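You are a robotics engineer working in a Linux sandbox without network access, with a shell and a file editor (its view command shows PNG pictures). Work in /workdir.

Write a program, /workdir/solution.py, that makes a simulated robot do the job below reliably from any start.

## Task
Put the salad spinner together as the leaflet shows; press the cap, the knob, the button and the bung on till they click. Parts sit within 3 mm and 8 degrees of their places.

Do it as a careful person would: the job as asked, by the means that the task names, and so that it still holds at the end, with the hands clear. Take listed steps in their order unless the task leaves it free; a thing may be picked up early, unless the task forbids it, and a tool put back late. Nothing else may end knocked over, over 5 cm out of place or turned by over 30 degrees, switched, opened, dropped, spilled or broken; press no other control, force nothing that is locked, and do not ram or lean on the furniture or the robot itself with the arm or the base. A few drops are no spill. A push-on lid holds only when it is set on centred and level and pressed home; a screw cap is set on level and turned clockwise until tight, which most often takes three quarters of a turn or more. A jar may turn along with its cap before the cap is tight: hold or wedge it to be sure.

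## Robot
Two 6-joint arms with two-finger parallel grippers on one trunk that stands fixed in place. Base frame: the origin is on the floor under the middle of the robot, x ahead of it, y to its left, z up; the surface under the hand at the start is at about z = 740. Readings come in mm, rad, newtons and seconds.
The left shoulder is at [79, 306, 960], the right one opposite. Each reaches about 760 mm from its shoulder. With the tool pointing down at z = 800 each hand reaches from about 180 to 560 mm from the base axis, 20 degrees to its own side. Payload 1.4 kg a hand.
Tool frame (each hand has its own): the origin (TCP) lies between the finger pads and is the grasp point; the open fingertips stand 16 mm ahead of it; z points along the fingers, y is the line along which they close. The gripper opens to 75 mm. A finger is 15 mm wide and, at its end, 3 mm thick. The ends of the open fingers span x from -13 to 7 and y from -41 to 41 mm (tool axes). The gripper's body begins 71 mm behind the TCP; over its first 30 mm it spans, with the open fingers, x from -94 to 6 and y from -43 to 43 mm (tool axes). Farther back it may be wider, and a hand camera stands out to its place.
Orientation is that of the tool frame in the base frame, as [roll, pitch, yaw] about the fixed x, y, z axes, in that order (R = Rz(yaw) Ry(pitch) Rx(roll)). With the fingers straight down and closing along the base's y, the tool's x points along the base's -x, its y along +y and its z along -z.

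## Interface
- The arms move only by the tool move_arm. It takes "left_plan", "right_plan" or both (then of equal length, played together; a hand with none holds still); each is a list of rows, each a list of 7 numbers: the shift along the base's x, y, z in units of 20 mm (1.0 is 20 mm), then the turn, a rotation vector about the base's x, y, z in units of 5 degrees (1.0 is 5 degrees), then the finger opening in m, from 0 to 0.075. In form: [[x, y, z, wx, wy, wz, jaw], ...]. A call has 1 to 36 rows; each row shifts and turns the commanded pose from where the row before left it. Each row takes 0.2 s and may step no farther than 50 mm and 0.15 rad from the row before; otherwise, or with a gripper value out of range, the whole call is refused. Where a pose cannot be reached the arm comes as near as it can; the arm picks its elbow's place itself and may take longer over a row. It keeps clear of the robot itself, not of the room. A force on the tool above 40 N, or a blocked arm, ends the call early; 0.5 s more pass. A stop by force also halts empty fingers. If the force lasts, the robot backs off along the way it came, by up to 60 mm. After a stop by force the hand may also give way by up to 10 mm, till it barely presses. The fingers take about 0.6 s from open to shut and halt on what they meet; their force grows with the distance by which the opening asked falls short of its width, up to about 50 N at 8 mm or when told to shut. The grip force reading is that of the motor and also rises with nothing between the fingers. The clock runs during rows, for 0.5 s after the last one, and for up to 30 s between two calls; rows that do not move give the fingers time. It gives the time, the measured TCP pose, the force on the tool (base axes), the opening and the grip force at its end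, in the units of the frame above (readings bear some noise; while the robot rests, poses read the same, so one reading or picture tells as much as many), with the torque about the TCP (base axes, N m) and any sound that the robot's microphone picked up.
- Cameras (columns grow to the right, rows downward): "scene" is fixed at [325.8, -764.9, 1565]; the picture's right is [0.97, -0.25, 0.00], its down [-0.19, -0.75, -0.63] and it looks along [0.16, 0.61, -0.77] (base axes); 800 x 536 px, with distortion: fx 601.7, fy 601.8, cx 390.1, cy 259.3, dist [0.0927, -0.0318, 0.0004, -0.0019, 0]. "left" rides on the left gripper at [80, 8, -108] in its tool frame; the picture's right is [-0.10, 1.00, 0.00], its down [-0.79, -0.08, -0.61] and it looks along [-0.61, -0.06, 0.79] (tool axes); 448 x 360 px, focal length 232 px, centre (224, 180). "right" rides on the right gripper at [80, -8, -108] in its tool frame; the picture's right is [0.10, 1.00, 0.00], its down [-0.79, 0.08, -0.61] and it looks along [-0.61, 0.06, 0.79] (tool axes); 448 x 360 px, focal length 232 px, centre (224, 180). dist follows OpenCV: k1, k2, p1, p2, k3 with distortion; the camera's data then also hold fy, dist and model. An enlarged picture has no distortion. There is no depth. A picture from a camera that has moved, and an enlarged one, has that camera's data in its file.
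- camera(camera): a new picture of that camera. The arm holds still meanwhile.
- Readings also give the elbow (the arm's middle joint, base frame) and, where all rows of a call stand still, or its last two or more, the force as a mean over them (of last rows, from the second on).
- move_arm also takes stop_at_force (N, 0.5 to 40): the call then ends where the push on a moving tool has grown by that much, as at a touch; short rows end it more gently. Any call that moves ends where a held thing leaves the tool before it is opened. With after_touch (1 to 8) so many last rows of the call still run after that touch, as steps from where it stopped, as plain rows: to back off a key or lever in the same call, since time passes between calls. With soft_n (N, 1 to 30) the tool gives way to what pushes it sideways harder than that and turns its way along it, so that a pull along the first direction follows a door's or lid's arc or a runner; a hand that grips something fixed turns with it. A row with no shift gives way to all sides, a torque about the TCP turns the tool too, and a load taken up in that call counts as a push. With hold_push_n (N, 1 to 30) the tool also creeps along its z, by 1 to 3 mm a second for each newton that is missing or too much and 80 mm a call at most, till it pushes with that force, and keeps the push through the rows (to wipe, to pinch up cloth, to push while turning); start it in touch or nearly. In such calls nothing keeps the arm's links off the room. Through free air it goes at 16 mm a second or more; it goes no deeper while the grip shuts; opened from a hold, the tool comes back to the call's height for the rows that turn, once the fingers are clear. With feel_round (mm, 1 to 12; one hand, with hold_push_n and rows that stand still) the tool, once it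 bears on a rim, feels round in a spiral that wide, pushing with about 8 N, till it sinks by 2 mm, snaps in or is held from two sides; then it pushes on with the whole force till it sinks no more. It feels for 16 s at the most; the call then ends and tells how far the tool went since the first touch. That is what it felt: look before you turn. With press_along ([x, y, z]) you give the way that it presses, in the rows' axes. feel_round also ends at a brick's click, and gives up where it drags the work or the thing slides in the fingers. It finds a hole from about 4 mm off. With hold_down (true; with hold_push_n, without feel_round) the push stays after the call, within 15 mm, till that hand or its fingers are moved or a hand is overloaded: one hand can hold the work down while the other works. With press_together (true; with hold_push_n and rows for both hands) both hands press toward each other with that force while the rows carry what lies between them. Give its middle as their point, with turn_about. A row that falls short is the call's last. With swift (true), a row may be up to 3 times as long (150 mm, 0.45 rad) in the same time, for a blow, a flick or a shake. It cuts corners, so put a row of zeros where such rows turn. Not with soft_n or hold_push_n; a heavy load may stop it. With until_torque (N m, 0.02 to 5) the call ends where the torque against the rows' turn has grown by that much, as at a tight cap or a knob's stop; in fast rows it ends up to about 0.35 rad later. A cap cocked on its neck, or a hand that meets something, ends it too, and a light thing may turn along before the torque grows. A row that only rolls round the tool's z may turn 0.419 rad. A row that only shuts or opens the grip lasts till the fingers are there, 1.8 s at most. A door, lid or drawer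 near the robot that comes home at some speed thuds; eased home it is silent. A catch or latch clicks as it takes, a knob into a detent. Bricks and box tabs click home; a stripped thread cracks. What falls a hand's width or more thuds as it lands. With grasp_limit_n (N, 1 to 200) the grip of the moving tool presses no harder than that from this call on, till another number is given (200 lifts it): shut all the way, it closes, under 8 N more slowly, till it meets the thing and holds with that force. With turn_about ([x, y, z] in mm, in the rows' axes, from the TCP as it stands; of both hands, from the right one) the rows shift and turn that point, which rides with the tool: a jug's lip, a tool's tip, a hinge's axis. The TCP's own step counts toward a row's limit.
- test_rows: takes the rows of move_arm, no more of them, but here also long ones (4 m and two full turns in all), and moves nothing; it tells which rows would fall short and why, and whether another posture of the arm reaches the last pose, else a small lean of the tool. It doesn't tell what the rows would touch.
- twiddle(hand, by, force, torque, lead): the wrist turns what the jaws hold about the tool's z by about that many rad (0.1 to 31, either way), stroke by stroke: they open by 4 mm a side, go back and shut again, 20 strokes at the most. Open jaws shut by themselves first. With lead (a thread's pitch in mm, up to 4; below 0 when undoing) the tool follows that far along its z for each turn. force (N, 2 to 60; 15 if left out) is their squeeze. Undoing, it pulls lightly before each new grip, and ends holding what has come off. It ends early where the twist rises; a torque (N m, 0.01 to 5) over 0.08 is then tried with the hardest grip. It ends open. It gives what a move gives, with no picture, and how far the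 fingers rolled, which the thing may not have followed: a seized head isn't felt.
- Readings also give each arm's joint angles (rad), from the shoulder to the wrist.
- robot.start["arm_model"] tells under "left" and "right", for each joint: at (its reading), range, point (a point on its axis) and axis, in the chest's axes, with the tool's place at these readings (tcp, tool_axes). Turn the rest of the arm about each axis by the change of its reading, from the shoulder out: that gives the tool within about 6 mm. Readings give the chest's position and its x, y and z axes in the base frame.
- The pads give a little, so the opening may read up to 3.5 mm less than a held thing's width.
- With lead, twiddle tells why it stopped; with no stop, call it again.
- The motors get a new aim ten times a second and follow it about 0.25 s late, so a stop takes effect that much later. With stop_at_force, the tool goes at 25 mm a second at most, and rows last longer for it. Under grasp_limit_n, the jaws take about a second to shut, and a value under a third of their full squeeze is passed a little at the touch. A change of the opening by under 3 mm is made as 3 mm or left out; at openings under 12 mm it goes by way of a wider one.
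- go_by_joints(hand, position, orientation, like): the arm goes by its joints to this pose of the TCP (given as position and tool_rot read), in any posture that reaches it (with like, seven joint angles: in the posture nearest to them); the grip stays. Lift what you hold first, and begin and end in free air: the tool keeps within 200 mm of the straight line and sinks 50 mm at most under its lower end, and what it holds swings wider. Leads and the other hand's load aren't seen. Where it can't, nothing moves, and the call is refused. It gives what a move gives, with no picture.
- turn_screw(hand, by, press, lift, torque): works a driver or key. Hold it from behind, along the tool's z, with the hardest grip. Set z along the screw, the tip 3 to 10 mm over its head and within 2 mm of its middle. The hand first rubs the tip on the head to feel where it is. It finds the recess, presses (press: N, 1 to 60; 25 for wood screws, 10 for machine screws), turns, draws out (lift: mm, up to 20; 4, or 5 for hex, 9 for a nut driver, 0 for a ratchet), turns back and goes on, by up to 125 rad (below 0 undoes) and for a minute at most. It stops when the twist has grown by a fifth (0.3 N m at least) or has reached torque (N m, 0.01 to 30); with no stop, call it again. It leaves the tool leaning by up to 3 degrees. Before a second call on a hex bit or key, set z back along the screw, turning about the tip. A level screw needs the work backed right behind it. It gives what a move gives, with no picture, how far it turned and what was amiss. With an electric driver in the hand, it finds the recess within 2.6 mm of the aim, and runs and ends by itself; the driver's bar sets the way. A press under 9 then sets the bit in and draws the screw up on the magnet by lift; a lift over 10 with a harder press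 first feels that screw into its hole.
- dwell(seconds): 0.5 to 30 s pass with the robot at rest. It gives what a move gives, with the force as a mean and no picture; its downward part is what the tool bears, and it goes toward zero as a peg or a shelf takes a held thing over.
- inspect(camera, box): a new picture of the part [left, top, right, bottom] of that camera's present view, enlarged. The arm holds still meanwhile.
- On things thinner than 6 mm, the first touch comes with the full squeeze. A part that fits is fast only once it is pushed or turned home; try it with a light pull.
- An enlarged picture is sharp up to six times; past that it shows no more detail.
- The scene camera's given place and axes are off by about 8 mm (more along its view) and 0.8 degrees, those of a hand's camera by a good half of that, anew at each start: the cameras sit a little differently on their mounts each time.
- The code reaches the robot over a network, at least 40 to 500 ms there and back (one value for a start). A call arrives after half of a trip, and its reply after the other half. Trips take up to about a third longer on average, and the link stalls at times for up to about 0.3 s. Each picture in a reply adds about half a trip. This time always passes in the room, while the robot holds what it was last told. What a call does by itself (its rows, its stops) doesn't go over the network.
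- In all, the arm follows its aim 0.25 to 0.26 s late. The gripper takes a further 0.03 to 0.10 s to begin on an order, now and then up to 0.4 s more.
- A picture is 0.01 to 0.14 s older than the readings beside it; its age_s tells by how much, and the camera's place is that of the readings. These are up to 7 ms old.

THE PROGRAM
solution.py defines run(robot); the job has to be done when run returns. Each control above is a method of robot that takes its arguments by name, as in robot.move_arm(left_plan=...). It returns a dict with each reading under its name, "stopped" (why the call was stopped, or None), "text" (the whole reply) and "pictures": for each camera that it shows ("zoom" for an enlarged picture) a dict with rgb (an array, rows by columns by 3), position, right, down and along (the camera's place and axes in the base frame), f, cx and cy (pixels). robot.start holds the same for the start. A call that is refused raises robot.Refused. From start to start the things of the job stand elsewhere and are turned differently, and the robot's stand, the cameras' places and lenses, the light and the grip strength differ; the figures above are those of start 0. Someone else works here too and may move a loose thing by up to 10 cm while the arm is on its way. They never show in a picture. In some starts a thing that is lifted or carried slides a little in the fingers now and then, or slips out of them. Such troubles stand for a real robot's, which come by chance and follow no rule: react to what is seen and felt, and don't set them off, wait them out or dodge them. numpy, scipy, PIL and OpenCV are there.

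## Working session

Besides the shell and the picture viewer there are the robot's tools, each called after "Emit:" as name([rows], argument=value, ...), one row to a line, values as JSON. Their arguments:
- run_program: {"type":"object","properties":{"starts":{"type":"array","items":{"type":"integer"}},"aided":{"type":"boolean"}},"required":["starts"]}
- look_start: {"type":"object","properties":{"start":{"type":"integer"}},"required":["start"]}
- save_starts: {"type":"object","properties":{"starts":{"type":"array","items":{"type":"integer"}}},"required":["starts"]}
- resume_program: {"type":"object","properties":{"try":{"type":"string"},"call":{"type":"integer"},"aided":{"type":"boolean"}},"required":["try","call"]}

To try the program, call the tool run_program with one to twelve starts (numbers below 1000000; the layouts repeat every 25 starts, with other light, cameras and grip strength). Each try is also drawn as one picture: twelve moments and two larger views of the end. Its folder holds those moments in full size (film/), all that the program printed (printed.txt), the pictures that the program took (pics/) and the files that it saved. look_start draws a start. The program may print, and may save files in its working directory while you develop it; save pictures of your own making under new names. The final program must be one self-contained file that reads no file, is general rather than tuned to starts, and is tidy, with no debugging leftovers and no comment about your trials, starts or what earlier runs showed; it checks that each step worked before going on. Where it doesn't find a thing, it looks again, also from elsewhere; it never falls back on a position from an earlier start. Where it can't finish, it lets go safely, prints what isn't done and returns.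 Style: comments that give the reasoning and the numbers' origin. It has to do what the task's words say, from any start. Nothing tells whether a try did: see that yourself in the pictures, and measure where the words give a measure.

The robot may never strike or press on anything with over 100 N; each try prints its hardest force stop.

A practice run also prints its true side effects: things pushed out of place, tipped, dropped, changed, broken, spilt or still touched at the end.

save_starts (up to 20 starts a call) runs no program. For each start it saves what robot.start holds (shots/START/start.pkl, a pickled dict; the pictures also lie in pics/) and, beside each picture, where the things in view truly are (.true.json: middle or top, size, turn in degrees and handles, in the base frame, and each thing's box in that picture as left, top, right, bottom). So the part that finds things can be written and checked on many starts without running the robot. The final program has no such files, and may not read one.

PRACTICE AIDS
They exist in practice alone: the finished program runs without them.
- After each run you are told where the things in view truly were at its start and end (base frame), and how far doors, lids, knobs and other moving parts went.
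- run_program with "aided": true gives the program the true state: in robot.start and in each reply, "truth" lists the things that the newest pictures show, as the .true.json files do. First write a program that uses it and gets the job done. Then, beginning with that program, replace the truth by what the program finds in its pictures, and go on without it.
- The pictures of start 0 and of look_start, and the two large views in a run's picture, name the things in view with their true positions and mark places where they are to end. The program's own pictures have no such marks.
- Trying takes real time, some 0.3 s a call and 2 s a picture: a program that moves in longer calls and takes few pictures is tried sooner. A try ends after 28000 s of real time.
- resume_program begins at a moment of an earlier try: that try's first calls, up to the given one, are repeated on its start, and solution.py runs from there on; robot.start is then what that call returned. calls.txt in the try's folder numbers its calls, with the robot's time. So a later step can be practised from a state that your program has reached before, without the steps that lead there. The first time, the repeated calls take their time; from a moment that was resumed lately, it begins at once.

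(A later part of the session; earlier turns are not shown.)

```bash
cd /workdir && cat src/40_fitting.py src/60_bench.py
```

```text
# ======================================================================================
# Laying a shape's edges on those of a picture
# ======================================================================================

FAINT = 0.02  # an edge of this contrast (in log brightness) is as likely grain as not
# In logarithms an edge is as strong in the shade as in the light; DARK is added first, to keep
# the grain of the darks down. TONES turns red, green and blue into brightness and two hues.
DARK, TONES = 25, np.float32([[1 / 3, 1.5, 0], [1 / 3, -1.5, 1], [1 / 3, 0, -1]])


class View:
    """A picture, free of distortion, with the camera that took it."""

    def __init__(self, camera, picture):
        self.camera, self.rgb, self.f = camera, picture["rgb"], picture["f"]
        self.centre = np.array([picture["cx"], picture["cy"]]) - 0.5  # pixel middles are whole
        self.extent = np.array(self.rgb.shape[1::-1])
        if "dist" in picture:
            K = np.array([[self.f, 0, self.centre[0]], [0, self.f, self.centre[1]], [0, 0, 1]])
            lens = K * [[1, 1, 1], [1, picture["fy"] / self.f, 1], [1, 1, 1]]
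            self.rgb = cv2.undistort(self.rgb, lens, np.array(picture["dist"], float), None, K)
        self.blurs = {}

    def pixels(self, points):
        return points[..., :2] / points[..., 2:] * self.f + self.centre

    def shows(self, points, border=3):
        u = self.pixels(points)
        return (points[..., 2] > 20) & np.all((u > border) & (u < self.extent - 1 - border), axis=-1)

    def blurred(self, sigma):
        sigma = round(sigma, 1)
        if sigma not in self.blurs:
            self.blurs[sigma] = cv2.GaussianBlur(self.rgb.astype(np.float32) + DARK, (0, 0), sigma)
        return self.blurs[sigma]

    def contrast(self):
        image = np.log(self.blurred(1.5)) @ TONES
        slope = np.hypot(*(norm(cv2.Sobel(image, -1, i, 1 - i)) / 8 for i in (0, 1)))
        return slope / (slope + FAINT)

    def nearest_edges(self, u, normals, reach):
        """For each pixel, how far along its normal the likeliest edge lies, and how sure it is."""
        sigma = max(0.7, reach / 5)
        steps = np.arange(-1.5 * sigma - reach, reach + 1.6 * sigma, 0.7 * sigma)
        steps -= steps.mean()
        along = normals[:, ::-1] * [1, -1] * 1.5 * sigma
        at = np.float32((u + along * [[[-1]], [[0]], [[1]]]).reshape(-1, 1, 2)
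                        + np.tile(normals, (3, 1))[:, None] * steps[:, None])
        cut = cv2.remap(self.blurred(sigma), at[..., 0], at[..., 1], cv2.INTER_CUBIC,
                        borderMode=cv2.BORDER_REPLICATE).reshape(3, len(u), -1, 3).mean(0)
        rise = (cut[:, 2:] - cut[:, :-2]) / 1.4
        # The edge's place comes from plain differences: logarithms would shift it into the darker side.
        slope, strength = norm(rise / cut.mean(1, keepdims=True) @ TONES), norm(rise / cut[:, 1:-1] @ TONES)[:, 1:-1]
        before, here, after = slope[:, :-2], slope[:, 1:-1], slope[:, 2:]
        sure = strength ** 2 / (strength ** 2 + FAINT ** 2) * ((here >= before) & (here > after))
        best = (np.sqrt(strength) * sure * np.exp(-0.5 * (steps[2:-2] / (0.6 * reach)) ** 2)).argmax(1)
        before, here, after, sure = (a[np.arange(len(u)), best] for a in (before, here, after, sure))
        between = (before - after) / np.minimum(before - 2 * here + after, -1e-9)
        return steps[2:-2][best] + 0.35 * sigma * np.clip(between, -1, 1), sure

    def grain(self, sigma):
        """Which way the edges run at this blur: the cosine and sine of twice their normal's angle,
        fading where they are faint. The two maps are smaller than the picture by the scale given last."""
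        scale = max(1.0, sigma / 1.3)
        image = cv2.resize(self.blurred(sigma), None, fx=1 / scale, fy=1 / scale, interpolation=cv2.INTER_LINEAR)
        image = np.log(image) @ TONES
        gx, gy = (cv2.Sobel(image, -1, i, 1 - i, scale=sigma / scale / 8) for i in (1, 0))
        xx, xy, yy = (gx * gx).sum(2), (gx * gy).sum(2), (gy * gy).sum(2)
        return (xx - yy) / (xx + yy + FAINT ** 2), 2 * xy / (xx + yy + FAINT ** 2), scale

    def agreement(self, u, normals, sigma):
        """How well each row of pixels lies on edges with these normals, from -1 to 1."""
        *maps, scale = self.grain(sigma)
        at = np.float32((u + 0.5) / scale - 0.5)
        straight, slanted = (cv2.remap(image, at[..., 0], at[..., 1], cv2.INTER_LINEAR) for image in maps)
        a, b = normals.T
        return (straight * (a * a - b * b) + slanted * 2 * a * b).mean(-1)

    def best_shifts(self, u, normals, cov, sigma, count):
        """The shifts that lay most of these pixels on edges that run their way."""
        *maps, scale = self.grain(sigma)
        r = int(min(3.5 * np.sqrt(np.diag(cov).max()) / scale + 2, 60))
        straight, slanted = (np.pad(image, r + 1) for image in maps)
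        score = np.zeros((2 * r + 1, 2 * r + 1), np.float32)
        for (x, y), (a, b) in zip(np.round((u + 0.5) / scale + 0.5).astype(int), normals):
            window = np.s_[y:y + 2 * r + 1, x:x + 2 * r + 1]
            score += (a * a - b * b) * straight[window] + 2 * a * b * slanted[window]
        shifts = np.moveaxis(np.mgrid[-r:r + 1, -r:r + 1][::-1], 0, -1) * scale
        score = score / len(u) - 0.012 * (shifts @ inverse(cov + np.eye(2) * scale ** 2) * shifts).sum(-1)
        peaks = (score == cv2.dilate(score, np.ones((3, 3)))) & (score > score.max() - 0.15)
        return shifts[peaks][np.argsort(-score[peaks])[:count]]


def nothing_hidden(points):
    return np.zeros(len(points), bool)


class Fit:
    """The pose of a shape in one view, from a guess M (in the camera's frame) with covariance cov.

    hidden(points) tells which points other things cover. `match` is the share of the
    shape's edges that were found, `count` how many were looked for; `info` and `pull` are
    the measurement of the step from M."""

    def __init__(self, view, shape, M, cov, hidden, starts=3, thorough=False):
        self.view, self.shape, self.guess, self.hidden = view, shape, M, hidden
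        self.depth = max(norm(put(M, shape.middle)), 50)
        self.px = view.f / self.depth  # pixels to the mm
        self.fine = max(2.0, 0.5 * self.px)  # the shapes are good to some tenths of a mm
        self.cov = cov + np.diag(spread(0.1, 0.05) ** 2)
        self.match, self.merit, self.count, self.surprise, self.pose = 0.0, -np.inf, 0, 0.0, M
        u, normals, motion, _ = self.sample(M, 5)
        if len(u) < 8:
            return
        # Of the doubt, a mere shift is searched for, and the rest sets how far to feel.
        shift = motion.mean(0)
        shift_cov = shift @ self.cov @ shift.T
        gain = self.cov @ shift.T @ inverse(shift_cov)
        across = np.einsum("ni,nij->nj", normals, motion)
        rest = np.sqrt(np.mean((across @ (self.cov - gain @ shift @ self.cov) * across).sum(1)))
        reach = np.clip(2.5 * rest, 1.5 * self.fine, 24)
        shifts = [np.zeros(2)]
        if np.sqrt(np.trace(shift_cov)) > 0.6 * self.fine:
            u, normals, _, _ = self.sample(M, max(4, reach))
            if len(u) >= 8:
                shifts = view.best_shifts(u, normals, shift_cov, max(1, reach / 4), starts)
        for start in shifts:
            self.refine(gain @ start, reach)
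        if thorough and self.match < 0.75:
            for step in self.swarm(np.sqrt(np.mean((across @ self.cov * across).sum(1)))):
                self.refine(step, min(reach, 2.5 * self.fine))

    @property
    def good(self):
        # A shape laid on mere wood grain and shadows finds a third of its edges at the most.
        return self.match > 0.5 and self.count >= 14 and self.surprise < 25

    def swarm(self, width):
        """A few steps that lay the shape on edges, bred from many drawn at random from the doubt,
        which spreads the edges by `width` pixels. This finds what a turn or a change of distance
        has put out of the reach of refine()."""
        M, random = self.guess, np.random.default_rng(0)
        points, normals = self.visible(M, 4)[0], self.sample(M, 4)[1]
        points, normals = points[::len(points) // 120 + 1] - M[:3, 3], normals[::len(points) // 120 + 1]
        root, trials = np.linalg.cholesky(self.cov), np.zeros((1, 6))
        for scatter in 1.3, 0.4, 0.2, 0.1, 0.05:
            trials = np.repeat(trials, 1600 // len(trials), 0) + scatter * random.normal(size=(1600, 6))
            steps = trials @ root.T
            moved = points @ Rotation.from_rotvec(steps[:, 3:]).as_matrix().mT + (M[:3, 3] + steps[:, :3])[:, None]
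            u = self.view.pixels(moved)
            score = self.view.agreement(u, normals, np.clip(0.3 * scatter * width, 1, 6)) - 0.004 * norm(trials) ** 2
            best = []  # the likeliest, but no two alike
            for i in np.argsort(-score)[:300]:
                apart = np.abs(((u[best] - u[i]) * normals).sum(-1)).mean(-1)
                if len(best) < 40 and np.all(apart > max(0.25 * scatter * width, 0.7 * self.fine)):
                    best.append(i)
            trials = trials[np.resize(best, 40)]
        return steps[best[:4]]

    def visible(self, M, gap):
        """The shape's edges as the view shows them at M, in the camera's frame."""
        points, tangents, outward = self.shape.edges(inverse(M)[:3, 3], gap / self.px)
        points = put(M, points)
        keep = self.view.shows(points)
        if keep.any():
            keep[keep] = ~self.hidden(points[keep])
        return points[keep], tangents[keep] @ M[:3, :3].T, outward[keep] @ M[:3, :3].T

    def sample(self, M, gap):
        """Pixels on the shape's edges, their normals, their motion with a step of M, and
        whether the normal points out of (1) or into (-1) an outline."""
        points, tangents, outward = self.visible(M, gap)
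        slide = np.concatenate([np.tile(np.eye(2), (len(points), 1, 1)),
                                -points[:, :2, None] / points[:, 2:, None]], 2) * self.view.f / points[:, 2:, None]
        normals = unit(np.einsum("nij,nj->ni", slide, tangents))[:, ::-1] * [1, -1]
        motion = np.concatenate([slide, np.cross((points - M[:3, 3])[:, None], slide)], 2)
        return self.view.pixels(points), normals, motion, np.sign(np.einsum("ni,nij,nj->n", normals, slide, outward))

    def refine(self, step, reach):
        # A seventh unknown takes up the blur and glare that swell an outline, by half a pixel or so.
        x, prior = np.r_[step, 0], np.diag(np.full(7, 1 / 0.55 ** 2))
        prior[:6, :6] = inverse(self.cov)
        rounds = int(np.ceil(np.log(reach / self.fine) / np.log(1.5))) + 1
        for reach in [*np.geomspace(reach, self.fine, rounds), self.fine]:
            u, normals, motion, outward = self.sample(nudged(self.guess, x[:6]), max(4, reach))
            if len(u) < 8:
                return
            J = np.c_[np.einsum("ni,nij->nj", normals, motion), outward]
            found, sure = self.view.nearest_edges(u, normals, reach)
            value = found + J[:, :6] @ x[:6]
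            # Neighbouring points share their errors, so they count as 40 at the most.
            worth = sure * min(0.5, 40 / len(u)) / (reach / 5) ** 2
            for _ in range(4):
                miss = (value - J @ x) / (reach / 3)
                weight = worth / (1 + miss ** 2) ** 2
                info, pull = J.T @ (J * weight[:, None]), J.T @ (weight * value)
                x = np.linalg.solve(info + prior, pull)
        match = np.mean(sure / (1 + miss ** 4))
        merit = match - 0.01 * x @ prior @ x
        if merit > self.merit:
            self.match, self.merit, self.count, self.pose = match, merit, len(u), nudged(self.guess, x[:6])
            swell = info[:6, 6] / (info[6, 6] + prior[6, 6])
            info, pull = info[:6, :6] - np.outer(swell, info[6, :6]), pull[:6] - swell * pull[6]
            # No picture is trusted beyond the shape's own errors and a fifth of a pixel.
            side, line = 0.07 + 0.2 / self.px, unit(put(self.guess, self.shape.middle))
            floor = np.diag(np.r_[[side] * 3, [2 * side / self.shape.size] * 3] ** 2)
            floor[:3, :3] += np.outer(line, line) * (0.5 * side * self.depth / self.shape.size) ** 2
            soften = inverse(np.eye(6) + info @ floor)
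            self.info, self.pull = soften @ info, soften @ pull
            step = np.linalg.solve(self.info + prior[:6, :6], self.pull)
            self.surprise = step @ prior[:6, :6] @ step

# ======================================================================================
# Moving and looking
# ======================================================================================


def rows_through(arm, poses):
    return [[*map(float, step_to(b, a) / spread(20, 5)), arm.jaw / 1000] for a, b in itertools.pairwise(poses)]


def shortfall(reply):
    """By how many mm a row falls short at the worst; a turn counts as at the hand's length."""
    found = re.findall(r"short by ([\d.]+) mm and ([\d.]+) rad", reply["text"])
    return max([float(mm) + 100 * float(rad) for mm, rad in found], default=0.0)


class Bench:
    """The robot and all that is known of its workplace."""

    def __init__(self, robot):
        self.robot, self.belief = robot, Belief()
        self.arms = [Arm(self.belief, side, robot.start) for side in ARM_BASE]
        # The scene camera's stated place is off by about 8 mm and 0.8 degrees.
        self.scene = Camera(self.belief, "scene", robot.start["pictures"]["scene"], spread(10, 1))
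        self.boards = [Thing(self.belief, "board") for _ in range(2)]
        self.parts = [Thing(self.belief, kind) for kind in SHAPES for _ in range(3 if kind == "planet" else 1)]
        self.clicks = self.upsets = 0  # how many have been heard, and how often a thing was not where it should be

    def part(self, kind):
        return next(part for part in self.parts if part.kind == kind)

    def other(self, arm):
        return self.arms[1 - self.arms.index(arm)]

    def ask(self, control, **arguments):
        reply = getattr(self.robot, control)(**arguments)
        DEV.asked(self, control, arguments, reply)  # dev
        self.clicks += bool(re.search("heard:.*(snap|click)", reply["text"]))
        for arm in self.arms:
            if arm.side + "_position" in reply:
                arm.take_reading(reply)
            elif arguments.get("camera") == arm.side:  # a picture's place tells how far the arm has crept
                picture, = reply["pictures"].values()
                arm.take_pose(stated_pose(picture) @ inverse(arm.camera.mount))
        return reply

    def obstacles(self, without=(), arms=()):
        clouds = [put(part.pose, part.shape.cloud) for part in self.parts if part.known and part not in without]
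        return Obstacles(clouds + [body_points(arm) for arm in arms],
                         [inverse(board.pose) for board in self.boards if board.known])

    def ground(self, points, without=None):
        """The height at which something would come to lie there: on the table, a board or a large part."""
        heights = self.obstacles(self.parts).floor(points)
        for part in self.parts:
            if part.known and part.shape.large and part is not without:
                heights = np.maximum(heights, part.pose[2, 3] + part.shape.top(points - part.pose[:3, 3]))
        return heights

    def in_area(self, points):
        """Which points lie where the things are. The table's front edge runs just before the boards."""
        if not self.boards[0].known:
            return np.ones(points.shape[:-1], bool)
        corners = np.vstack([put(board.pose, np.array(BOARD.lines)[:, 0]) for board in self.boards])
        return np.all((points > corners.min(0) - (25, 150, np.inf)) & (points < corners.max(0) + (90, 150, np.inf)), -1)

    # ---------------------------------------------------------------------- moving

    def drive(self, arm, poses, pace=30, rest=0, **options):
        """Takes the tool from its present reading through these, by up to pace mm a row, and
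        then stands still for rest rows. Gives the last reply."""
        poses = [arm.read, *arm.aims(poses)]
        steps = np.array([step_to(b, a) for a, b in itertools.pairwise(poses)])
        marks = np.r_[0, np.cumsum(np.maximum(norm(steps[:, :3]) / pace, norm(steps[:, 3:]) / 0.13) + 1e-6)]
        count = int(np.ceil(marks[-1]))
        times = np.linspace(0, marks[-1], count + 1)[1:]
        if count > 3:  # the first and the last row go at a third of the pace
            times = np.interp(np.arange(1, count + 3), [0, 1, count + 1, count + 2],
                              [0, 1 / 3, marks[-1] - 1 / 3, marks[-1]])
        legs = np.minimum(np.searchsorted(marks, times), len(steps)) - 1
        poses = [arm.read] + [nudged(poses[i], steps[i] * (t - marks[i]) / (marks[i + 1] - marks[i]))
                              for i, t in zip(legs, times)]
        rows = rows_through(arm, poses + poses[-1:] * rest)
        for first in range(0, len(rows), 36):
            reply = self.ask("move_arm", **{arm.side + "_plan": rows[first:first + 36]}, **options)
            if arm.load and (arm.width < 0.8 or "left the tool" in reply["text"]):
                part, arm.load = arm.load, None
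                part.lose()
                raise Trouble(f"the {part.name} slipped out of the fingers")
            if reply["stopped"] and not options or shortfall(reply) > 6:
                raise Trouble(f"the {arm.side} arm was stopped: {reply['stopped'] or 'out of reach'}")
        return reply

    def nudge(self, arm, step, pace=4, **options):
        return self.drive(arm, [nudged(arm.read, np.pad(step, (0, 6 - len(step))))], pace, **options)

    def travel(self, arm, goal, without=()):
        """Goes to a true tool pose, over whatever is in the way."""
        path = path_to(arm, goal, self.obstacles([arm.load, *without], [self.other(arm)]))
        poses = [tool_at(arm.side, q) for q in path]
        trial = rows_through(arm, [arm.read] + poses[::-(len(poses) // 12 + 1)][::-1])
        if shortfall(self.ask("test_rows", **{arm.side + "_plan": trial})) > 6:
            raise Trouble(f"the {arm.side} arm cannot go that way")
        self.drive(arm, poses, 28 if arm.load else 42, rest=1)

    def bring_camera(self, arm, points, dip, thing=None, besides=()):
        """Takes an empty hand to where its camera sees these points (of that thing) well.
        Gives the view from there, or None if it cannot get to any such place."""
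        arm.jaw, obstacles = 75, self.obstacles()
        # The other hand needs room to go down with its part, and up again.
        obstacles.points = np.vstack([obstacles.points, *(body_points(self.other(arm)) + UP * z for z in (-45, 0, 45))])
        for goal in viewpoints(arm, points, obstacles, self.cover(arm.camera, thing), dip, besides):
            with contextlib.suppress(Trouble):
                self.travel(arm, goal)
                view = self.shoot(arm.camera)
                self.take_bearings(view, [thing])
                return view
        return None

    def glide(self, arm, goal, pace=12, within=0.0, tries=1):
        """Goes straight to a true tool pose nearby. Friction leaves the arm a mm or two off,
        so each further try adds what is still missing."""
        for _ in range(tries):
            step = step_to(goal, arm.pose)
            if norm(step[:3]) < within and norm(step[3:]) < 1.2 * DEG * within:
                break
            self.nudge(arm, step, pace)

    def lift(self, arm, height, pace=10):
        self.drive(arm, [tool_at(arm.side, lifted(arm, arm.pose, h)) for h in (height / 2, height)], pace)

    def set_jaw(self, arm, opening, **options):
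        arm.jaw = float(np.clip(opening, 0, 75))
        self.drive(arm, [arm.read], rest=1, **options)

    def park(self, arm, other_first=True):
        """Swings the arm out to its side, where it hides nothing and is in nobody's way."""
        way = np.sign(ARM_BASE[arm.side][1]) * 85 * DEG
        goal = pose(ARM_BASE[arm.side]) @ about(2, way) @ pose((260, 0, 45)) @ leaning(0, 10 * DEG)
        try:
            if norm(step_to(goal, arm.pose)[:3]) > 50:
                self.travel(arm, goal)
        except Trouble:
            if not other_first or self.other(arm).load:
                raise
            self.park(self.other(arm), False)
            self.park(arm, False)

    # ---------------------------------------------------------------------- looking

    def shoot(self, camera, point=None, radius=None):
        """A picture; given a point, an enlarged one that holds this many mm around it."""
        if point is not None:
            x, y, z = put(inverse(camera.pose), point)
            k1, k2 = camera.distortion[:2]
            ray = np.array([x, y]) / max(z, 20)
            middle = camera.centre + camera.f * ray * (1 + k1 * ray @ ray + k2 * (ray @ ray) ** 2)
            # Enlarged pictures gain nothing past six times.
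            share = max(2 * radius * camera.f / max(z, 20) * np.sqrt(1 + ray @ ray) / camera.extent[1], 1 / 6)
            if share < 0.85:
                half = camera.extent * share / 2
                middle = np.clip(middle, half, camera.extent - half)
                window = [int(round(v)) for v in (*(middle - half), *(middle + half))]
                return View(camera, self.ask("inspect", camera=camera.name, box=window)["pictures"]["zoom"])
        return View(camera, self.ask("camera", camera=camera.name)["pictures"][camera.name])

    def cover(self, camera, thing=None):
        """Gives hidden(eye, points): which points the hands and the other parts hide from an eye."""
        covers = [(part.pose, part.shape, {}) for part in self.parts if part.known and part is not thing]
        for arm in self.arms:
            own = camera is arm.camera
            covers += [(arm.pose, piece, {"margin": 1 if own else 2})
                       for piece in hand_pieces(round(arm.width))[:5 if own else None]]
            if not own:
                covers += [(T, ARM_LINK, {"margin": 5}) for T in links_at(arm.side, arm.q)[1:3]]
        covers = [(inverse(T), put(T, shape.middle), shape, more) for T, shape, more in covers]

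        def hidden(eye, points):
            hit, rays, far = np.zeros(len(points), bool), unit(points - eye), norm(points - eye)
            for back, middle, shape, more in covers:
                along = np.clip(rays @ (middle - eye), 0, far)
                near = ~hit & (norm(eye + rays * along[:, None] - middle) < shape.size + 5)
                if near.any():
                    hit[near] = shape.blocks(put(back, points[near]), put(back, eye), **more)
            return hit
        return hidden

    def fit(self, view, thing, thorough=False):
        M, J = self.belief.between(view.camera, thing)
        eye, hidden = view.camera.pose, self.cover(view.camera, thing)
        fit = Fit(view, thing.shape, M, J @ self.belief.cov @ J.T,
                  lambda points: hidden(eye[:3, 3], put(eye, points)), thorough=thorough)
        fit.J = J
        return fit

    def measure(self, view, thing, firm=False):
        """Learns from where the thing is in this view; tells whether it was seen there."""
        fit, before = self.fit(view, thing), self.belief.cov.copy()
        # Perhaps it has been nudged, alone or with all else: that is believed if it explains the picture better.
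        for alone in (True, False)[not thing.parent:]:
            if firm or fit.count < 20 or fit.match > 0.7 and fit.surprise < 10:
                break
            kept, self.belief.cov = self.belief.cov, before.copy()
            thing.loosen(alone=alone)
            if view.camera.parent and not alone:
                view.camera.parent.loosen()
            again = self.fit(view, thing, thorough=not alone)
            if again.good and again.match - fit.match > 0.07 - 0.004 * (fit.surprise - again.surprise):
                again.loose = f"LOOSE{'' if alone else 'ALL'}(m{fit.match:.2f} s{fit.surprise:.0f})"  # dev
                fit = again
                self.upsets += 1
            else:
                self.belief.cov = kept
        DEV.fitted(self, view, thing, fit)  # dev
        if fit.good:
            self.belief.learn(fit.J, fit.info, fit.pull)
        return fit.good

    def look_at(self, cameras, things, point, radius):
        """Measures these things in an enlarged picture from each camera; gives those that were seen."""
        upsets, views = self.upsets, [self.shoot(camera, point, radius) for camera in cameras]
        pairs = list(itertools.product(views, things))
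        seen = {thing for view, thing in pairs if self.measure(view, thing)}
        if self.upsets > upsets and len(pairs) > 1:  # what was learnt before the upset has been doubted with it
            seen |= {thing for view, thing in pairs if self.measure(view, thing, firm=True)}
        return seen

    def take_bearings(self, view, without=()):
        """Measures the large parts in a view, which fixes where its camera truly is."""
        large = [part for part in self.parts if part.known and part.shape.large and part not in without
                 and view.shows(put(inverse(view.camera.pose), part.middle), -40)]
        large.sort(key=lambda part: -unit(put(inverse(view.camera.pose), part.middle))[2])
        return sum(self.measure(view, part) for part in large)

    def check_fingers(self, arm):
        """Measures where the camera sits on the hand, by the open fingers in its picture.
        Gives the number of pictures in which that worked."""
        good = 0
        for view in self.shoot(arm.camera), self.shoot(arm.camera, put(arm.pose, (-12, 0, 0)), 48):
            M, J = self.belief.between(arm.camera, arm)
            fit = Fit(view, finger_edges(arm.width), M, J @ self.belief.cov @ J.T, nothing_hidden, thorough=True)
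            DEV.fitted(self, view, None, fit)  # dev
            if fit.good and fit.match > 0.66:  # more than one finger alone could give
                self.belief.learn(J, fit.info, fit.pull)
                good += 1
        return good
```

```bash
cd /workdir && cat src/50_planning.py src/90_job.py
```

```text
# ======================================================================================
# Choosing grips, postures and paths
# ======================================================================================

TRUNK_X, TRUNK_TOP = 190.0, 975.0  # test_rows finds the robot's own trunk in the way short of these
SPINS = about(2, np.arange(0, 360, 10) * DEG)


def strain(arm, T):
    """The cost of the arm's posture at each tool pose; infinite out of reach."""
    q = arm.joints(T)
    room = np.minimum(q - JOINT_LOW, JOINT_HIGH - q).min(-1)
    cost = 0.06 / (np.maximum(room, 0) + 0.03) + 0.15 * q[..., 5] ** 2 + 0.5 * q[..., 4] ** 2
    return np.where(room > 0.04, cost, np.inf)


def body_points(arm):
    """Points all over a hand and along its forearm."""
    points = [(a + b) / 2 for piece in hand_pieces(round(arm.width))
              for a, b in itertools.combinations_with_replacement(piece.corners, 2)]
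    _, _, elbow, wrist, *_ = links_at(arm.side, arm.q)
    # The robot keeps its arms farther apart than their shapes call for.
    star = np.r_[np.eye(3), -np.eye(3)]
    hand = put(arm.pose, points)[:, None] + 22 * star[np.arange(len(points)) % 6, None]
    forearm = np.linspace(elbow[:3, 3], wrist[:3, 3], 8)[:, None] + 65 * star
    return np.r_[hand.reshape(-1, 3), forearm.reshape(-1, 3)]


class Obstacles:
    """What a hand has to keep clear of: clouds of points, the table with its boards, the trunk."""

    def __init__(self, clouds, boards=None):
        self.points, self.boards = np.vstack([np.zeros((0, 3)), *clouds]), boards

    def floor(self, points):
        z = np.full(len(points), TABLE_Z if self.boards else BOARD_Z)
        for board in self.boards:
            z[np.all(np.abs(put(board, points)[:, :2]) < BOARD_HALF + 2, axis=1)] = BOARD_Z
        return z

    def gaps(self, T, pieces):
        """Each piece's distance from the clouds, and from table and trunk, up to 40 mm."""
        points = (self.points - T[:3, 3]) @ T[:3, :3]
        points = points[np.abs(points - [0, 0, -90]).max(1) < 240]
        gaps = np.full((2, len(pieces)), 40.0)
        for i, piece in enumerate(pieces):
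            offset = points - piece.middle
            near = points[np.einsum("ni,ni->n", offset, offset) < (piece.size + 25) ** 2]
            gaps[0, i] = piece.distance(near).min(initial=40)
            if self.boards is not None:
                corners = put(T, piece.corners)
                below = corners[:, 2] - (self.floor(corners) if corners[:, 2].min() < BOARD_Z + 25 else BOARD_Z)
                trunk = np.maximum(corners[:, 0] - np.interp(corners[:, 2], [800, 880], [TRUNK_X - 30, TRUNK_X]),
                                   corners[:, 2] - TRUNK_TOP)
                gaps[1, i] = min(below.min() - piece.pad, trunk.min(), 40)
        return gaps

    def crowding(self, T, width, lifts=(0,)):
        """The cost of how near the hand comes to things at T and above it; infinite if it touches."""
        gaps = np.full((2, 8), 40.0)
        for lift in lifts:
            gaps = np.minimum(gaps, self.gaps(raised(T, lift), hand_pieces(round(width))))
            if gaps.min() < 0.5:
                return np.inf
        gaps[1, :4] += 5  # the fingertips are meant to come near the table
        blind = self.gaps(T, [SIGHT])[0, 0] < 0
        return 2 * np.exp(-gaps[:, :4] / 2.5).sum() + 2 * np.exp(-gaps[:, 4:] / 6).sum() + 1.5 * blind


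class Grip:
    """A way to hold a part: the tool's poses in the part's frame, one for each spin about its axis."""

    def __init__(self, kind, hold, width, cost):
        self.kind, self.holds, self.width, self.cost = kind, SPINS @ hold, width, cost

    def free(self):
        """At which spins the opened hand stays clear of the part itself."""
        own, pieces = Obstacles([SHAPES[self.kind].cloud]), hand_pieces(round(self.width + 2 * LEAST_GAP))
        holds = self.holds if self.kind in LEAFLET_YAW else self.holds[:1]
        return np.resize([own.gaps(hold, pieces).min() > 0.4 for hold in holds], len(SPINS))


LEAST_GAP = 4.5  # between each opened finger and the part
LEAFLET_YAW = {"lid": -90 * DEG, "wheel": -140 * DEG}  # as seen "from above"; both spin freely
# Where a part can be held: (width, least height of the fingertips, top of that stretch, cost),
# and for a pinch on a wall, that wall's radius and flare.
HOLDS = {
    "bowl": [(3, 80, 100, 0, 84.8, 10.8 * DEG)],
    "basket": [(18, 8, 20, 0), (2.2, 60, 78, 3, 73.2, 11.6 * DEG)],
    "plate": [(12, 42, 73, 0)],
    "lid": [(5, 12.5, 22, 0, 50.5, 0)],
    "sun": [(18.8, 11, 19, 0)],
    "planet": [(14, 11.8, 19, 0), (29, 2, 10, 0.7)],
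    "wheel": [(24, 27, 37, 0)],
    "collar": [(22, 1.5, 9, 0)],
    "knob": [(22.8, 31, 44, 0)],
    "cap": [(24, 2, 12, 0)],
    "plunger": [(12, 13, 23, 0)],
    "button": [(30, 8, 20, 0)],
    "bung": [(12.6, 11, 22, 0)],
}


def hand_across(lean, depth):
    """A tool that leans by this much against the z axis, its fingertips at height 0, and the
    axis through the middle of the fingers' lowest `depth` mm."""
    hand = leaning(0, lean) @ pose(-PAD)
    if abs(lean) > 75 * DEG:  # from the side, the pad's own point serves
        return raised(hand, 6)
    corners = put(hand, [(6, 0, -20), (6, 0, 16)] + [(x, 0, z) for z, x, _ in FINGER[:2]])
    outline = np.linspace(corners[:-1], corners[1:], 60).reshape(-1, 3)
    tip = outline[outline[:, 2] < outline[:, 2].min() + depth / 2]
    return pose(-np.array([(tip[:, 0].min() + tip[:, 0].max()) / 2, 0, tip[:, 2].min()])) @ hand


@functools.cache
def grips_for(kind):
    """The fingers close square to the part's axis and lean by any angle; a lying part can
    also be taken by its two ends."""
    shape, grips = SHAPES[kind], []
    small = not shape.large
    leans = [*range(-60, 71, 5), *range(80, 131, 10), *range(-130, -60, 10)] if small else range(-30, 51, 5)
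    for (width, low, top, cost, *wall), lean in itertools.product(HOLDS[kind], leans):
        hand = hand_across(lean * DEG, min(top - low, 11))
        for radius, flare in (wall, np.negative(wall)) if wall else [(0, 0)]:
            grips.append(Grip(kind, pose((0, radius, low)) @ about(0, -flare) @ hand, width,
                              cost + 0.5 * min(lean / 45 - 0.3, 1.5, key=abs) ** 2))
        if small and abs(lean) >= 40 and top - low > 9.5:  # a shallower hold, for a part beside a board
            grips.append(Grip(kind, grips[-1].holds[0] @ pose(-2.5 * UP), width, grips[-1].cost + 2))
    if small:
        grips.append(Grip(kind, pose(shape.middle) @ about(0, np.pi / 2) @ pose(-PAD), shape.height, 2))
    return grips


class Station:
    """A pose at which a part is picked up or set down, and what each grip costs there.

    The hand has to be able to rise from it by `rise`, and may let go at any of `drops` above it.
    Grips that are like those of the `failed` carries cost more."""

    def __init__(self, T, obstacles, rise=25, drops=(0,), failed=()):
        self.pose, self.obstacles, self.rise, self.drops, self.failed = T, obstacles, rise, drops, failed
        self.bound, self.cost = functools.cache(self.bound), functools.cache(self.cost)

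    def bound(self, arm, grip):
        """The cost of the arm's posture alone, at each spin."""
        tools = self.pose @ grip.holds
        alike = sum((tools * (carry.source.pose @ carry.take))[:, :3, :3].sum((1, 2)) > 1 + 2 * np.cos(25 * DEG)
                    for carry in self.failed if carry.arm is arm)
        return strain(arm, np.array([tools, raised(tools, self.rise)])).max(0) + 2 * alike

    def cost(self, arm, grip):
        """The whole cost at each spin, and the drop that it takes."""
        costs, drops = np.full(len(SPINS), np.inf), np.zeros(len(SPINS))
        for i in np.flatnonzero(np.isfinite(self.bound(arm, grip))):
            for drop in self.drops:
                cost = self.bound(arm, grip)[i] + 0.12 * drop
                if cost < costs[i]:
                    cost += self.obstacles.crowding(self.pose @ grip.holds[i], grip.width + 2 * LEAST_GAP,
                                                    np.linspace(drop, max(self.rise, drop), 3))
                    if cost < costs[i]:
                        costs[i], drops[i] = cost, drop
        return costs, drops


class Carry:
    """The cheapest way for one hand to take a part from one station to another."""

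    def __init__(self, arms, kind, source, target, limit=40.0, yaw=None):
        self.cost, self.arm, self.source, self.target = limit, None, source, target
        options = []
        for arm, grip in itertools.product(arms, grips_for(kind)):
            bound = grip.cost + source.bound(arm, grip).min()
            if bound < limit:
                options.append((bound + target.bound(arm, grip).min(), arm, grip))
        # A part whose yaw shows is turned as the leaflet has it, where that costs little.
        turns = yaw_of(target.pose) + (np.arange(len(SPINS)) - np.arange(len(SPINS))[:, None]) * 10 * DEG
        askew = 0 if yaw is None else 1.5 * np.minimum(np.abs(wrap(turns - yaw)), 2)
        for bound, arm, grip in sorted(options, key=lambda option: option[0]):
            if bound >= self.cost:
                break
            if not grip.free.any():
                continue
            taking = np.where(grip.free, grip.cost + source.cost(arm, grip)[0], np.inf)
            if taking.min() + target.bound(arm, grip).min() < self.cost:
                setting, drops = target.cost(arm, grip)
                costs = taking[:, None] + setting + askew
                i, j = np.unravel_index(costs.argmin(), costs.shape)
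                if costs[i, j] < self.cost:
                    self.cost, self.arm, self.grip, self.drop = costs[i, j], arm, grip, drops[j]
                    self.take, self.leave = grip.holds[i], grip.holds[j]

    def __bool__(self):
        return self.arm is not None


def free_spots(part, obstacles):
    """Level places on and between the boards where the part would stand clear of all else:
    rows of (x, y, z, the room left around it)."""
    corners = np.vstack([put(inverse(board), np.array(BOARD.lines)[:, 0]) for board in obstacles.boards])
    shape, spots = part.shape, []
    foot = norm(shape.cloud[shape.cloud[:, 2] < 9, :2]).max() if shape.large else shape.size
    ring = (foot + 4) * SPINS[::3, :3, 0]
    area = Convex([(x, y, z) for x, y, _ in corners for z in (0, 2000)])  # surely all table
    others = cKDTree(obstacles.points)
    for x, y in itertools.product(*(np.arange(low, high, 15) for low, high in zip(corners.min(0)[:2], corners.max(0)))):
        levels = obstacles.floor(ring + (x, y, 0))
        if np.ptp(levels) == 0 and area.distance(ring + (x, y, 1000)).max() < 0.2 * foot:
            room = others.query(shape.cloud[::9] + (x, y, levels[0]), distance_upper_bound=70)[0].min()
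            spots.append((x, y, levels[0], min(room, 70)))
    return np.array([spot for spot in spots if spot[3] > 8]).reshape(-1, 4)


def rests_for(part, obstacles):
    """A few stations at which the part can be put by to change the grip or the hand."""
    spots, rests = free_spots(part, obstacles), []
    for wanted in (330, 0), (400, 0), (400, 200), (400, -200), (380, 380), (380, -380), (500, 100), (500, -100):
        if not len(spots):
            break
        x, y, z, _ = spots[np.argmin(norm(spots[:, :2] - wanted) - 2.5 * spots[:, 3])]
        spots = spots[norm(spots[:, :2] - (x, y)) > 40]
        rests.append(pose((x, y, z)))
        if not part.shape.large and tilt_of(part.pose) > 55 * DEG:  # it may as well lie, along an arm's reach
            for side, head in itertools.product(ARM_BASE, (1, -1)):
                way = np.arctan2(y - ARM_BASE[side][1], x - ARM_BASE[side][0])
                rests.append(pose((x, y, z + part.shape.radius)) @ about(2, way) @ about(1, head * np.pi / 2)
                             @ pose(-part.shape.middle))
    return [Station(T, obstacles) for T in rests]


def taking_cost(arms, part, obstacles, limit):
    """The least cost of picking the part up at all."""
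    source = Station(part.pose, obstacles)
    for arm, grip in sorted(itertools.product(arms, grips_for(part.kind)), key=lambda option: option[1].cost):
        if grip.cost + source.bound(arm, grip).min() < limit and grip.free.any():
            limit = min(limit, grip.cost + source.cost(arm, grip)[0][grip.free].min())
    return limit


def plan_carry(arms, part, source, target):
    """The first carry on the cheapest way between two stations: straight there, or by way of a rest."""
    yaw = LEAFLET_YAW.get(part.kind)
    best = Carry(arms, part.kind, source, target, yaw=yaw)
    total, detour = best.cost, 6  # putting a part by is worth avoiding, but not at any price
    if total > detour + 5:
        for rest in rests_for(part, source.obstacles):
            first = Carry(arms, part.kind, source, rest, total - detour - 2)
            second = first and Carry(arms, part.kind, rest, target, total - detour - first.cost, yaw)
            if second:
                best, total = first, first.cost + second.cost + detour
    if not best:
        raise Trouble(f"no grip takes the {part.name} to its place")
    best.total = total  # dev
    return best


def lifted(arm, T, height):
    """The posture with the tool so far above T, or as near to that as the arm gets."""
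    return np.clip(arm.joints(raised(T, height), 0.4), JOINT_LOW + 0.04, JOINT_HIGH - 0.04)


def path_to(arm, goal, obstacles):
    """Joint postures from here to the true tool pose goal: up, across and down, as low as is safe."""
    pieces = hand_pieces(round(max(arm.width, arm.jaw)))
    if arm.load:
        pieces = pieces + [Convex(put(arm.load.local, arm.load.shape.cloud[::5]), 2)]

    def gap(T):
        return obstacles.gaps(T, pieces).min()

    def beside(T):
        """A pose near T from which the hand can rise freely, in case something overhangs it."""
        def room(T):
            return min(gap(arm.truly(lifted(arm, T, z))) for z in range(0, 130, 25))
        shifts = [0 * UP, *(far * way for far in (15, 30, 55) for way in SPINS[::4, :3, 0])]
        return pose(max(shifts, key=lambda shift: min(room(pose(shift) @ T), 12) - norm(shift) / 15)) @ T

    options, least = [], min(0, gap(arm.pose) - 1)
    for sidestep in False, True:
        if max((gap for _, gap, _ in options), default=-np.inf) > min(6, gap(arm.pose) - 1, gap(goal) - 1):
            break
        ends = [beside(T) if sidestep else T for T in (arm.pose, goal)]
        lowest = min(arm.pose[2, 3], goal[2, 3])
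        for height in [0] + [z for z in (830, 870, 910, 950, 990, 1040, 1100) if z > lowest]:
            first, last = ([lifted(arm, T, z) for z in (0, height - T[2, 3])[not sidestep:] if z >= 0] for T in ends)
            path = np.vstack([np.linspace(a, b, int(np.abs(b - a).max() / 0.05) + 2)[1:]
                              for a, b in itertools.pairwise([arm.q, *first, *last[::-1], arm.joints(goal)])])
            poses = np.array([arm.pose] + [arm.truly(q) for q in path])
            lengths, gaps = norm(np.diff(poses[:, :3, 3], axis=0)), np.array([gap(T) for T in poses[1:]])
            if gaps.min() > least:
                options.append(((lengths + 2) @ (1 + 40 * np.exp(-gaps / 7)), gaps.min(), path))
                if gaps.min() > 25:
                    break
    if not options:
        raise Trouble(f"the {arm.side} hand has no free way there")
    return min(options, key=lambda option: option[0])[2]


def viewpoints(arm, points, obstacles, hidden_from, dip, besides):
    """The best few tool poses from which the arm's camera sees these points, looking down by about
    `dip` and across the lines of sight `besides`; hidden_from(eye, points) tells which are covered."""
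    middle, mount = points.mean(0), arm.camera.local[:3, 3]
    way = np.arctan2(*(middle - ARM_BASE[arm.side])[1::-1])
    # The lines of sight pass over or between the open fingers.
    heading, lean, up, aside, far = np.array(list(itertools.product(
        range(-75, 76, 25), range(0, 80, 13), (18, 33), (-20, 0, 20), (210, 280, 360, 460)))).T
    tools = leaning(way + heading * DEG, lean * DEG)
    rays = (tools @ about(1, -up * DEG) @ about(0, aside * DEG))[:, :3, 2]
    eyes = middle - far[:, None] * rays
    tools[:, :3, 3] = eyes - tools[:, :3, :3] @ mount
    alike = np.max([np.abs(rays @ other) for other in besides] + [0 * far], axis=0)
    bounds = strain(arm, tools) + far / 200 + 4 * alike ** 2 + 8 * (rays[:, 2] + np.sin(dip)) ** 2
    bounds[tools[:, 2, 3] < TABLE_Z + 70] = np.inf
    found = []
    for i in np.argsort(bounds)[:250]:
        if bounds[i] > (found[5][0] if len(found) > 5 else 12):
            break
        gap = obstacles.gaps(tools[i], hand_pieces(75)).min()
        if gap > 20:
            found = sorted(found + [(bounds[i] + (40 - gap) / 15 + 7 * hidden_from(eyes[i], points).mean(), i)])
    return [tools[i] for _, i in found[:6]]

# ======================================================================================
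# The job
# ======================================================================================


def free_hands(bench, carry):
    """After a mishap: sets down what a hand still holds, where it came from, and lifts the hands clear."""
    for arm in bench.arms:
        if arm.load:
            try:
                put_by(bench, arm, carry.source.pose)
            except Trouble:
                if arm.load:
                    raise
        if bench.obstacles().gaps(arm.pose, hand_pieces(round(arm.width))).min() < 8:
            if arm.jaw == 0 and arm.width > 0.8:
                bench.set_jaw(arm, arm.width + 2 * LEAST_GAP)
            with contextlib.suppress(Trouble):
                bench.lift(arm, 30)


def make_room(bench):
    """The spinner would bar the way to parts that lie close behind the bowl. Where that is so,
    the bowl is first set nearer, on the table between the boards."""
    bowl, poses = bench.part("bowl"), {}
    poses[bowl] = np.eye(4)
    for seat in leaflet(bench):
        poses[seat.part] = poses[seat.guide] @ seat.offset
    spinner = np.vstack([put(poses[part], part.shape.cloud) for part in map(bench.part, ("bowl", "lid", "wheel"))])
    near = [part for part in bench.parts if part.known and not part.shape.large and norm(part.middle - bowl.middle) < 260]
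    boards = bench.obstacles().boards

    def hindrance(at):
        return sum(taking_cost(bench.arms, part, Obstacles([spinner + at], boards), 25) for part in near)

    here = bowl.pose[:3, 3]
    best, least = here, hindrance(here) - 4  # a small gain is not worth the move
    DEV.note("hindrance here", least + 4, [part.name for part in near])  # dev
    if least > len(near):
        obstacles = bench.obstacles([bowl])
        spots = free_spots(bowl, obstacles)
        # Nearer than 370 mm, the hands would lack room between the spinner and the trunk.
        spots = spots[(spots[:, 2] == TABLE_Z) & (spots[:, 0] > 370) & (spots[:, 3] > 14), :3]
        for shift in itertools.product((-45, -120), (-50, 0, 50)) if len(spots) else ():
            at = spots[np.argmin(norm(spots[:, :2] - here[:2] - shift))]
            cost = hindrance(at) + norm(at - here) / 60
            DEV.note("hindrance", at, cost)  # dev
            if cost < least:
                best, least = at, cost
    return None if best is here else pose(best)


def move_bowl(bench):
    bowl = bench.part("bowl")
    for _ in range(4):
        carry = None
        try:
            if not search(bench, [bowl]):
                raise Trouble("the bowl is not to be seen")
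            if (goal := make_room(bench)) is None:
                return
            obstacles = bench.obstacles([bowl])
            carry = Carry(bench.arms, "bowl", Station(bowl.pose, obstacles, 14), Station(goal, obstacles))
            if not carry:
                return
            take(bench, bowl, carry)
            put_by(bench, carry.arm, goal @ carry.leave @ inverse(carry.take))
            if bowl.known:
                return
        except Trouble as trouble:
            print(f"Moving the bowl: {trouble}.")
            DEV.note("TROUBLE", trouble)  # dev
            free_hands(bench, carry)


def mount(bench, seat):
    """Gets one part onto its seat. A go that only puts it by for a better grip is no failure."""
    part, failures, failed = seat.part, 0, []
    for _ in range(12):
        carry = None
        try:
            if not search(bench, [part]):
                failures += 2
                raise Trouble(f"the {part.name} is nowhere to be seen")
            aside, height, _ = seat.misfit()
            # A part that hangs on its guide has to be drawn straight off it.
            obstacles, on_guide = bench.obstacles([part]), aside < 8 and height > -5
            source = Station(part.pose, obstacles, max(25, seat.rise - height + 3) if on_guide else 25, failed=failed)
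            target = Station(seat.pose, obstacles, seat.rise, seat.drops)
            carry = plan_carry(bench.arms, part, source, target)
            DEV.planned(part, carry, target)  # dev
            take(bench, part, carry)
            if carry.target is not target:
                put_by(bench, carry.arm, carry.target.pose @ carry.leave @ inverse(carry.take))
                continue
            Fitting(bench, seat, carry).run()
            return
        except (Trouble, bench.robot.Refused) as trouble:
            print(f"Fitting the {part.name}: {trouble}.")
            DEV.note("TROUBLE", trouble)  # dev
            free_hands(bench, carry)
            failures, failed = failures + 1, failed + [carry] * bool(carry)
            if failures > 5:
                break
    raise Trouble(f"the {part.name} could not be fitted")


def run(robot):
    bench = Bench(robot)
    first = 0  # dev
    if RESUME: bench, first = restore(robot, RESUME)  # dev
    seats = leaflet(bench)
    try:
        if not RESUME:  # dev
         survey(bench)
        DEV.truth(bench)  # dev
        if not first:  # dev
         checkpoint(bench, "room", 0)  # dev
         move_bowl(bench)
        for seat in seats:
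            if seats.index(seat) < first - 1: continue  # dev
            checkpoint(bench, seat.part.kind, seats.index(seat) + 1)  # dev
            mount(bench, seat)
            DEV.truth(bench, seat.part)  # dev
    except Trouble as trouble:
        print(f"Giving up: {trouble}.")
    for arm in bench.arms:
        with contextlib.suppress(Trouble):
            bench.park(arm)
    missing = [seat.part.name for seat in seats if not seat.taken or seat.clicks and not seat.clicked]
    print("Not fitted: " + ", ".join(missing) + "." if missing else "The salad spinner is put together.")
    DEV.flush()  # dev
```

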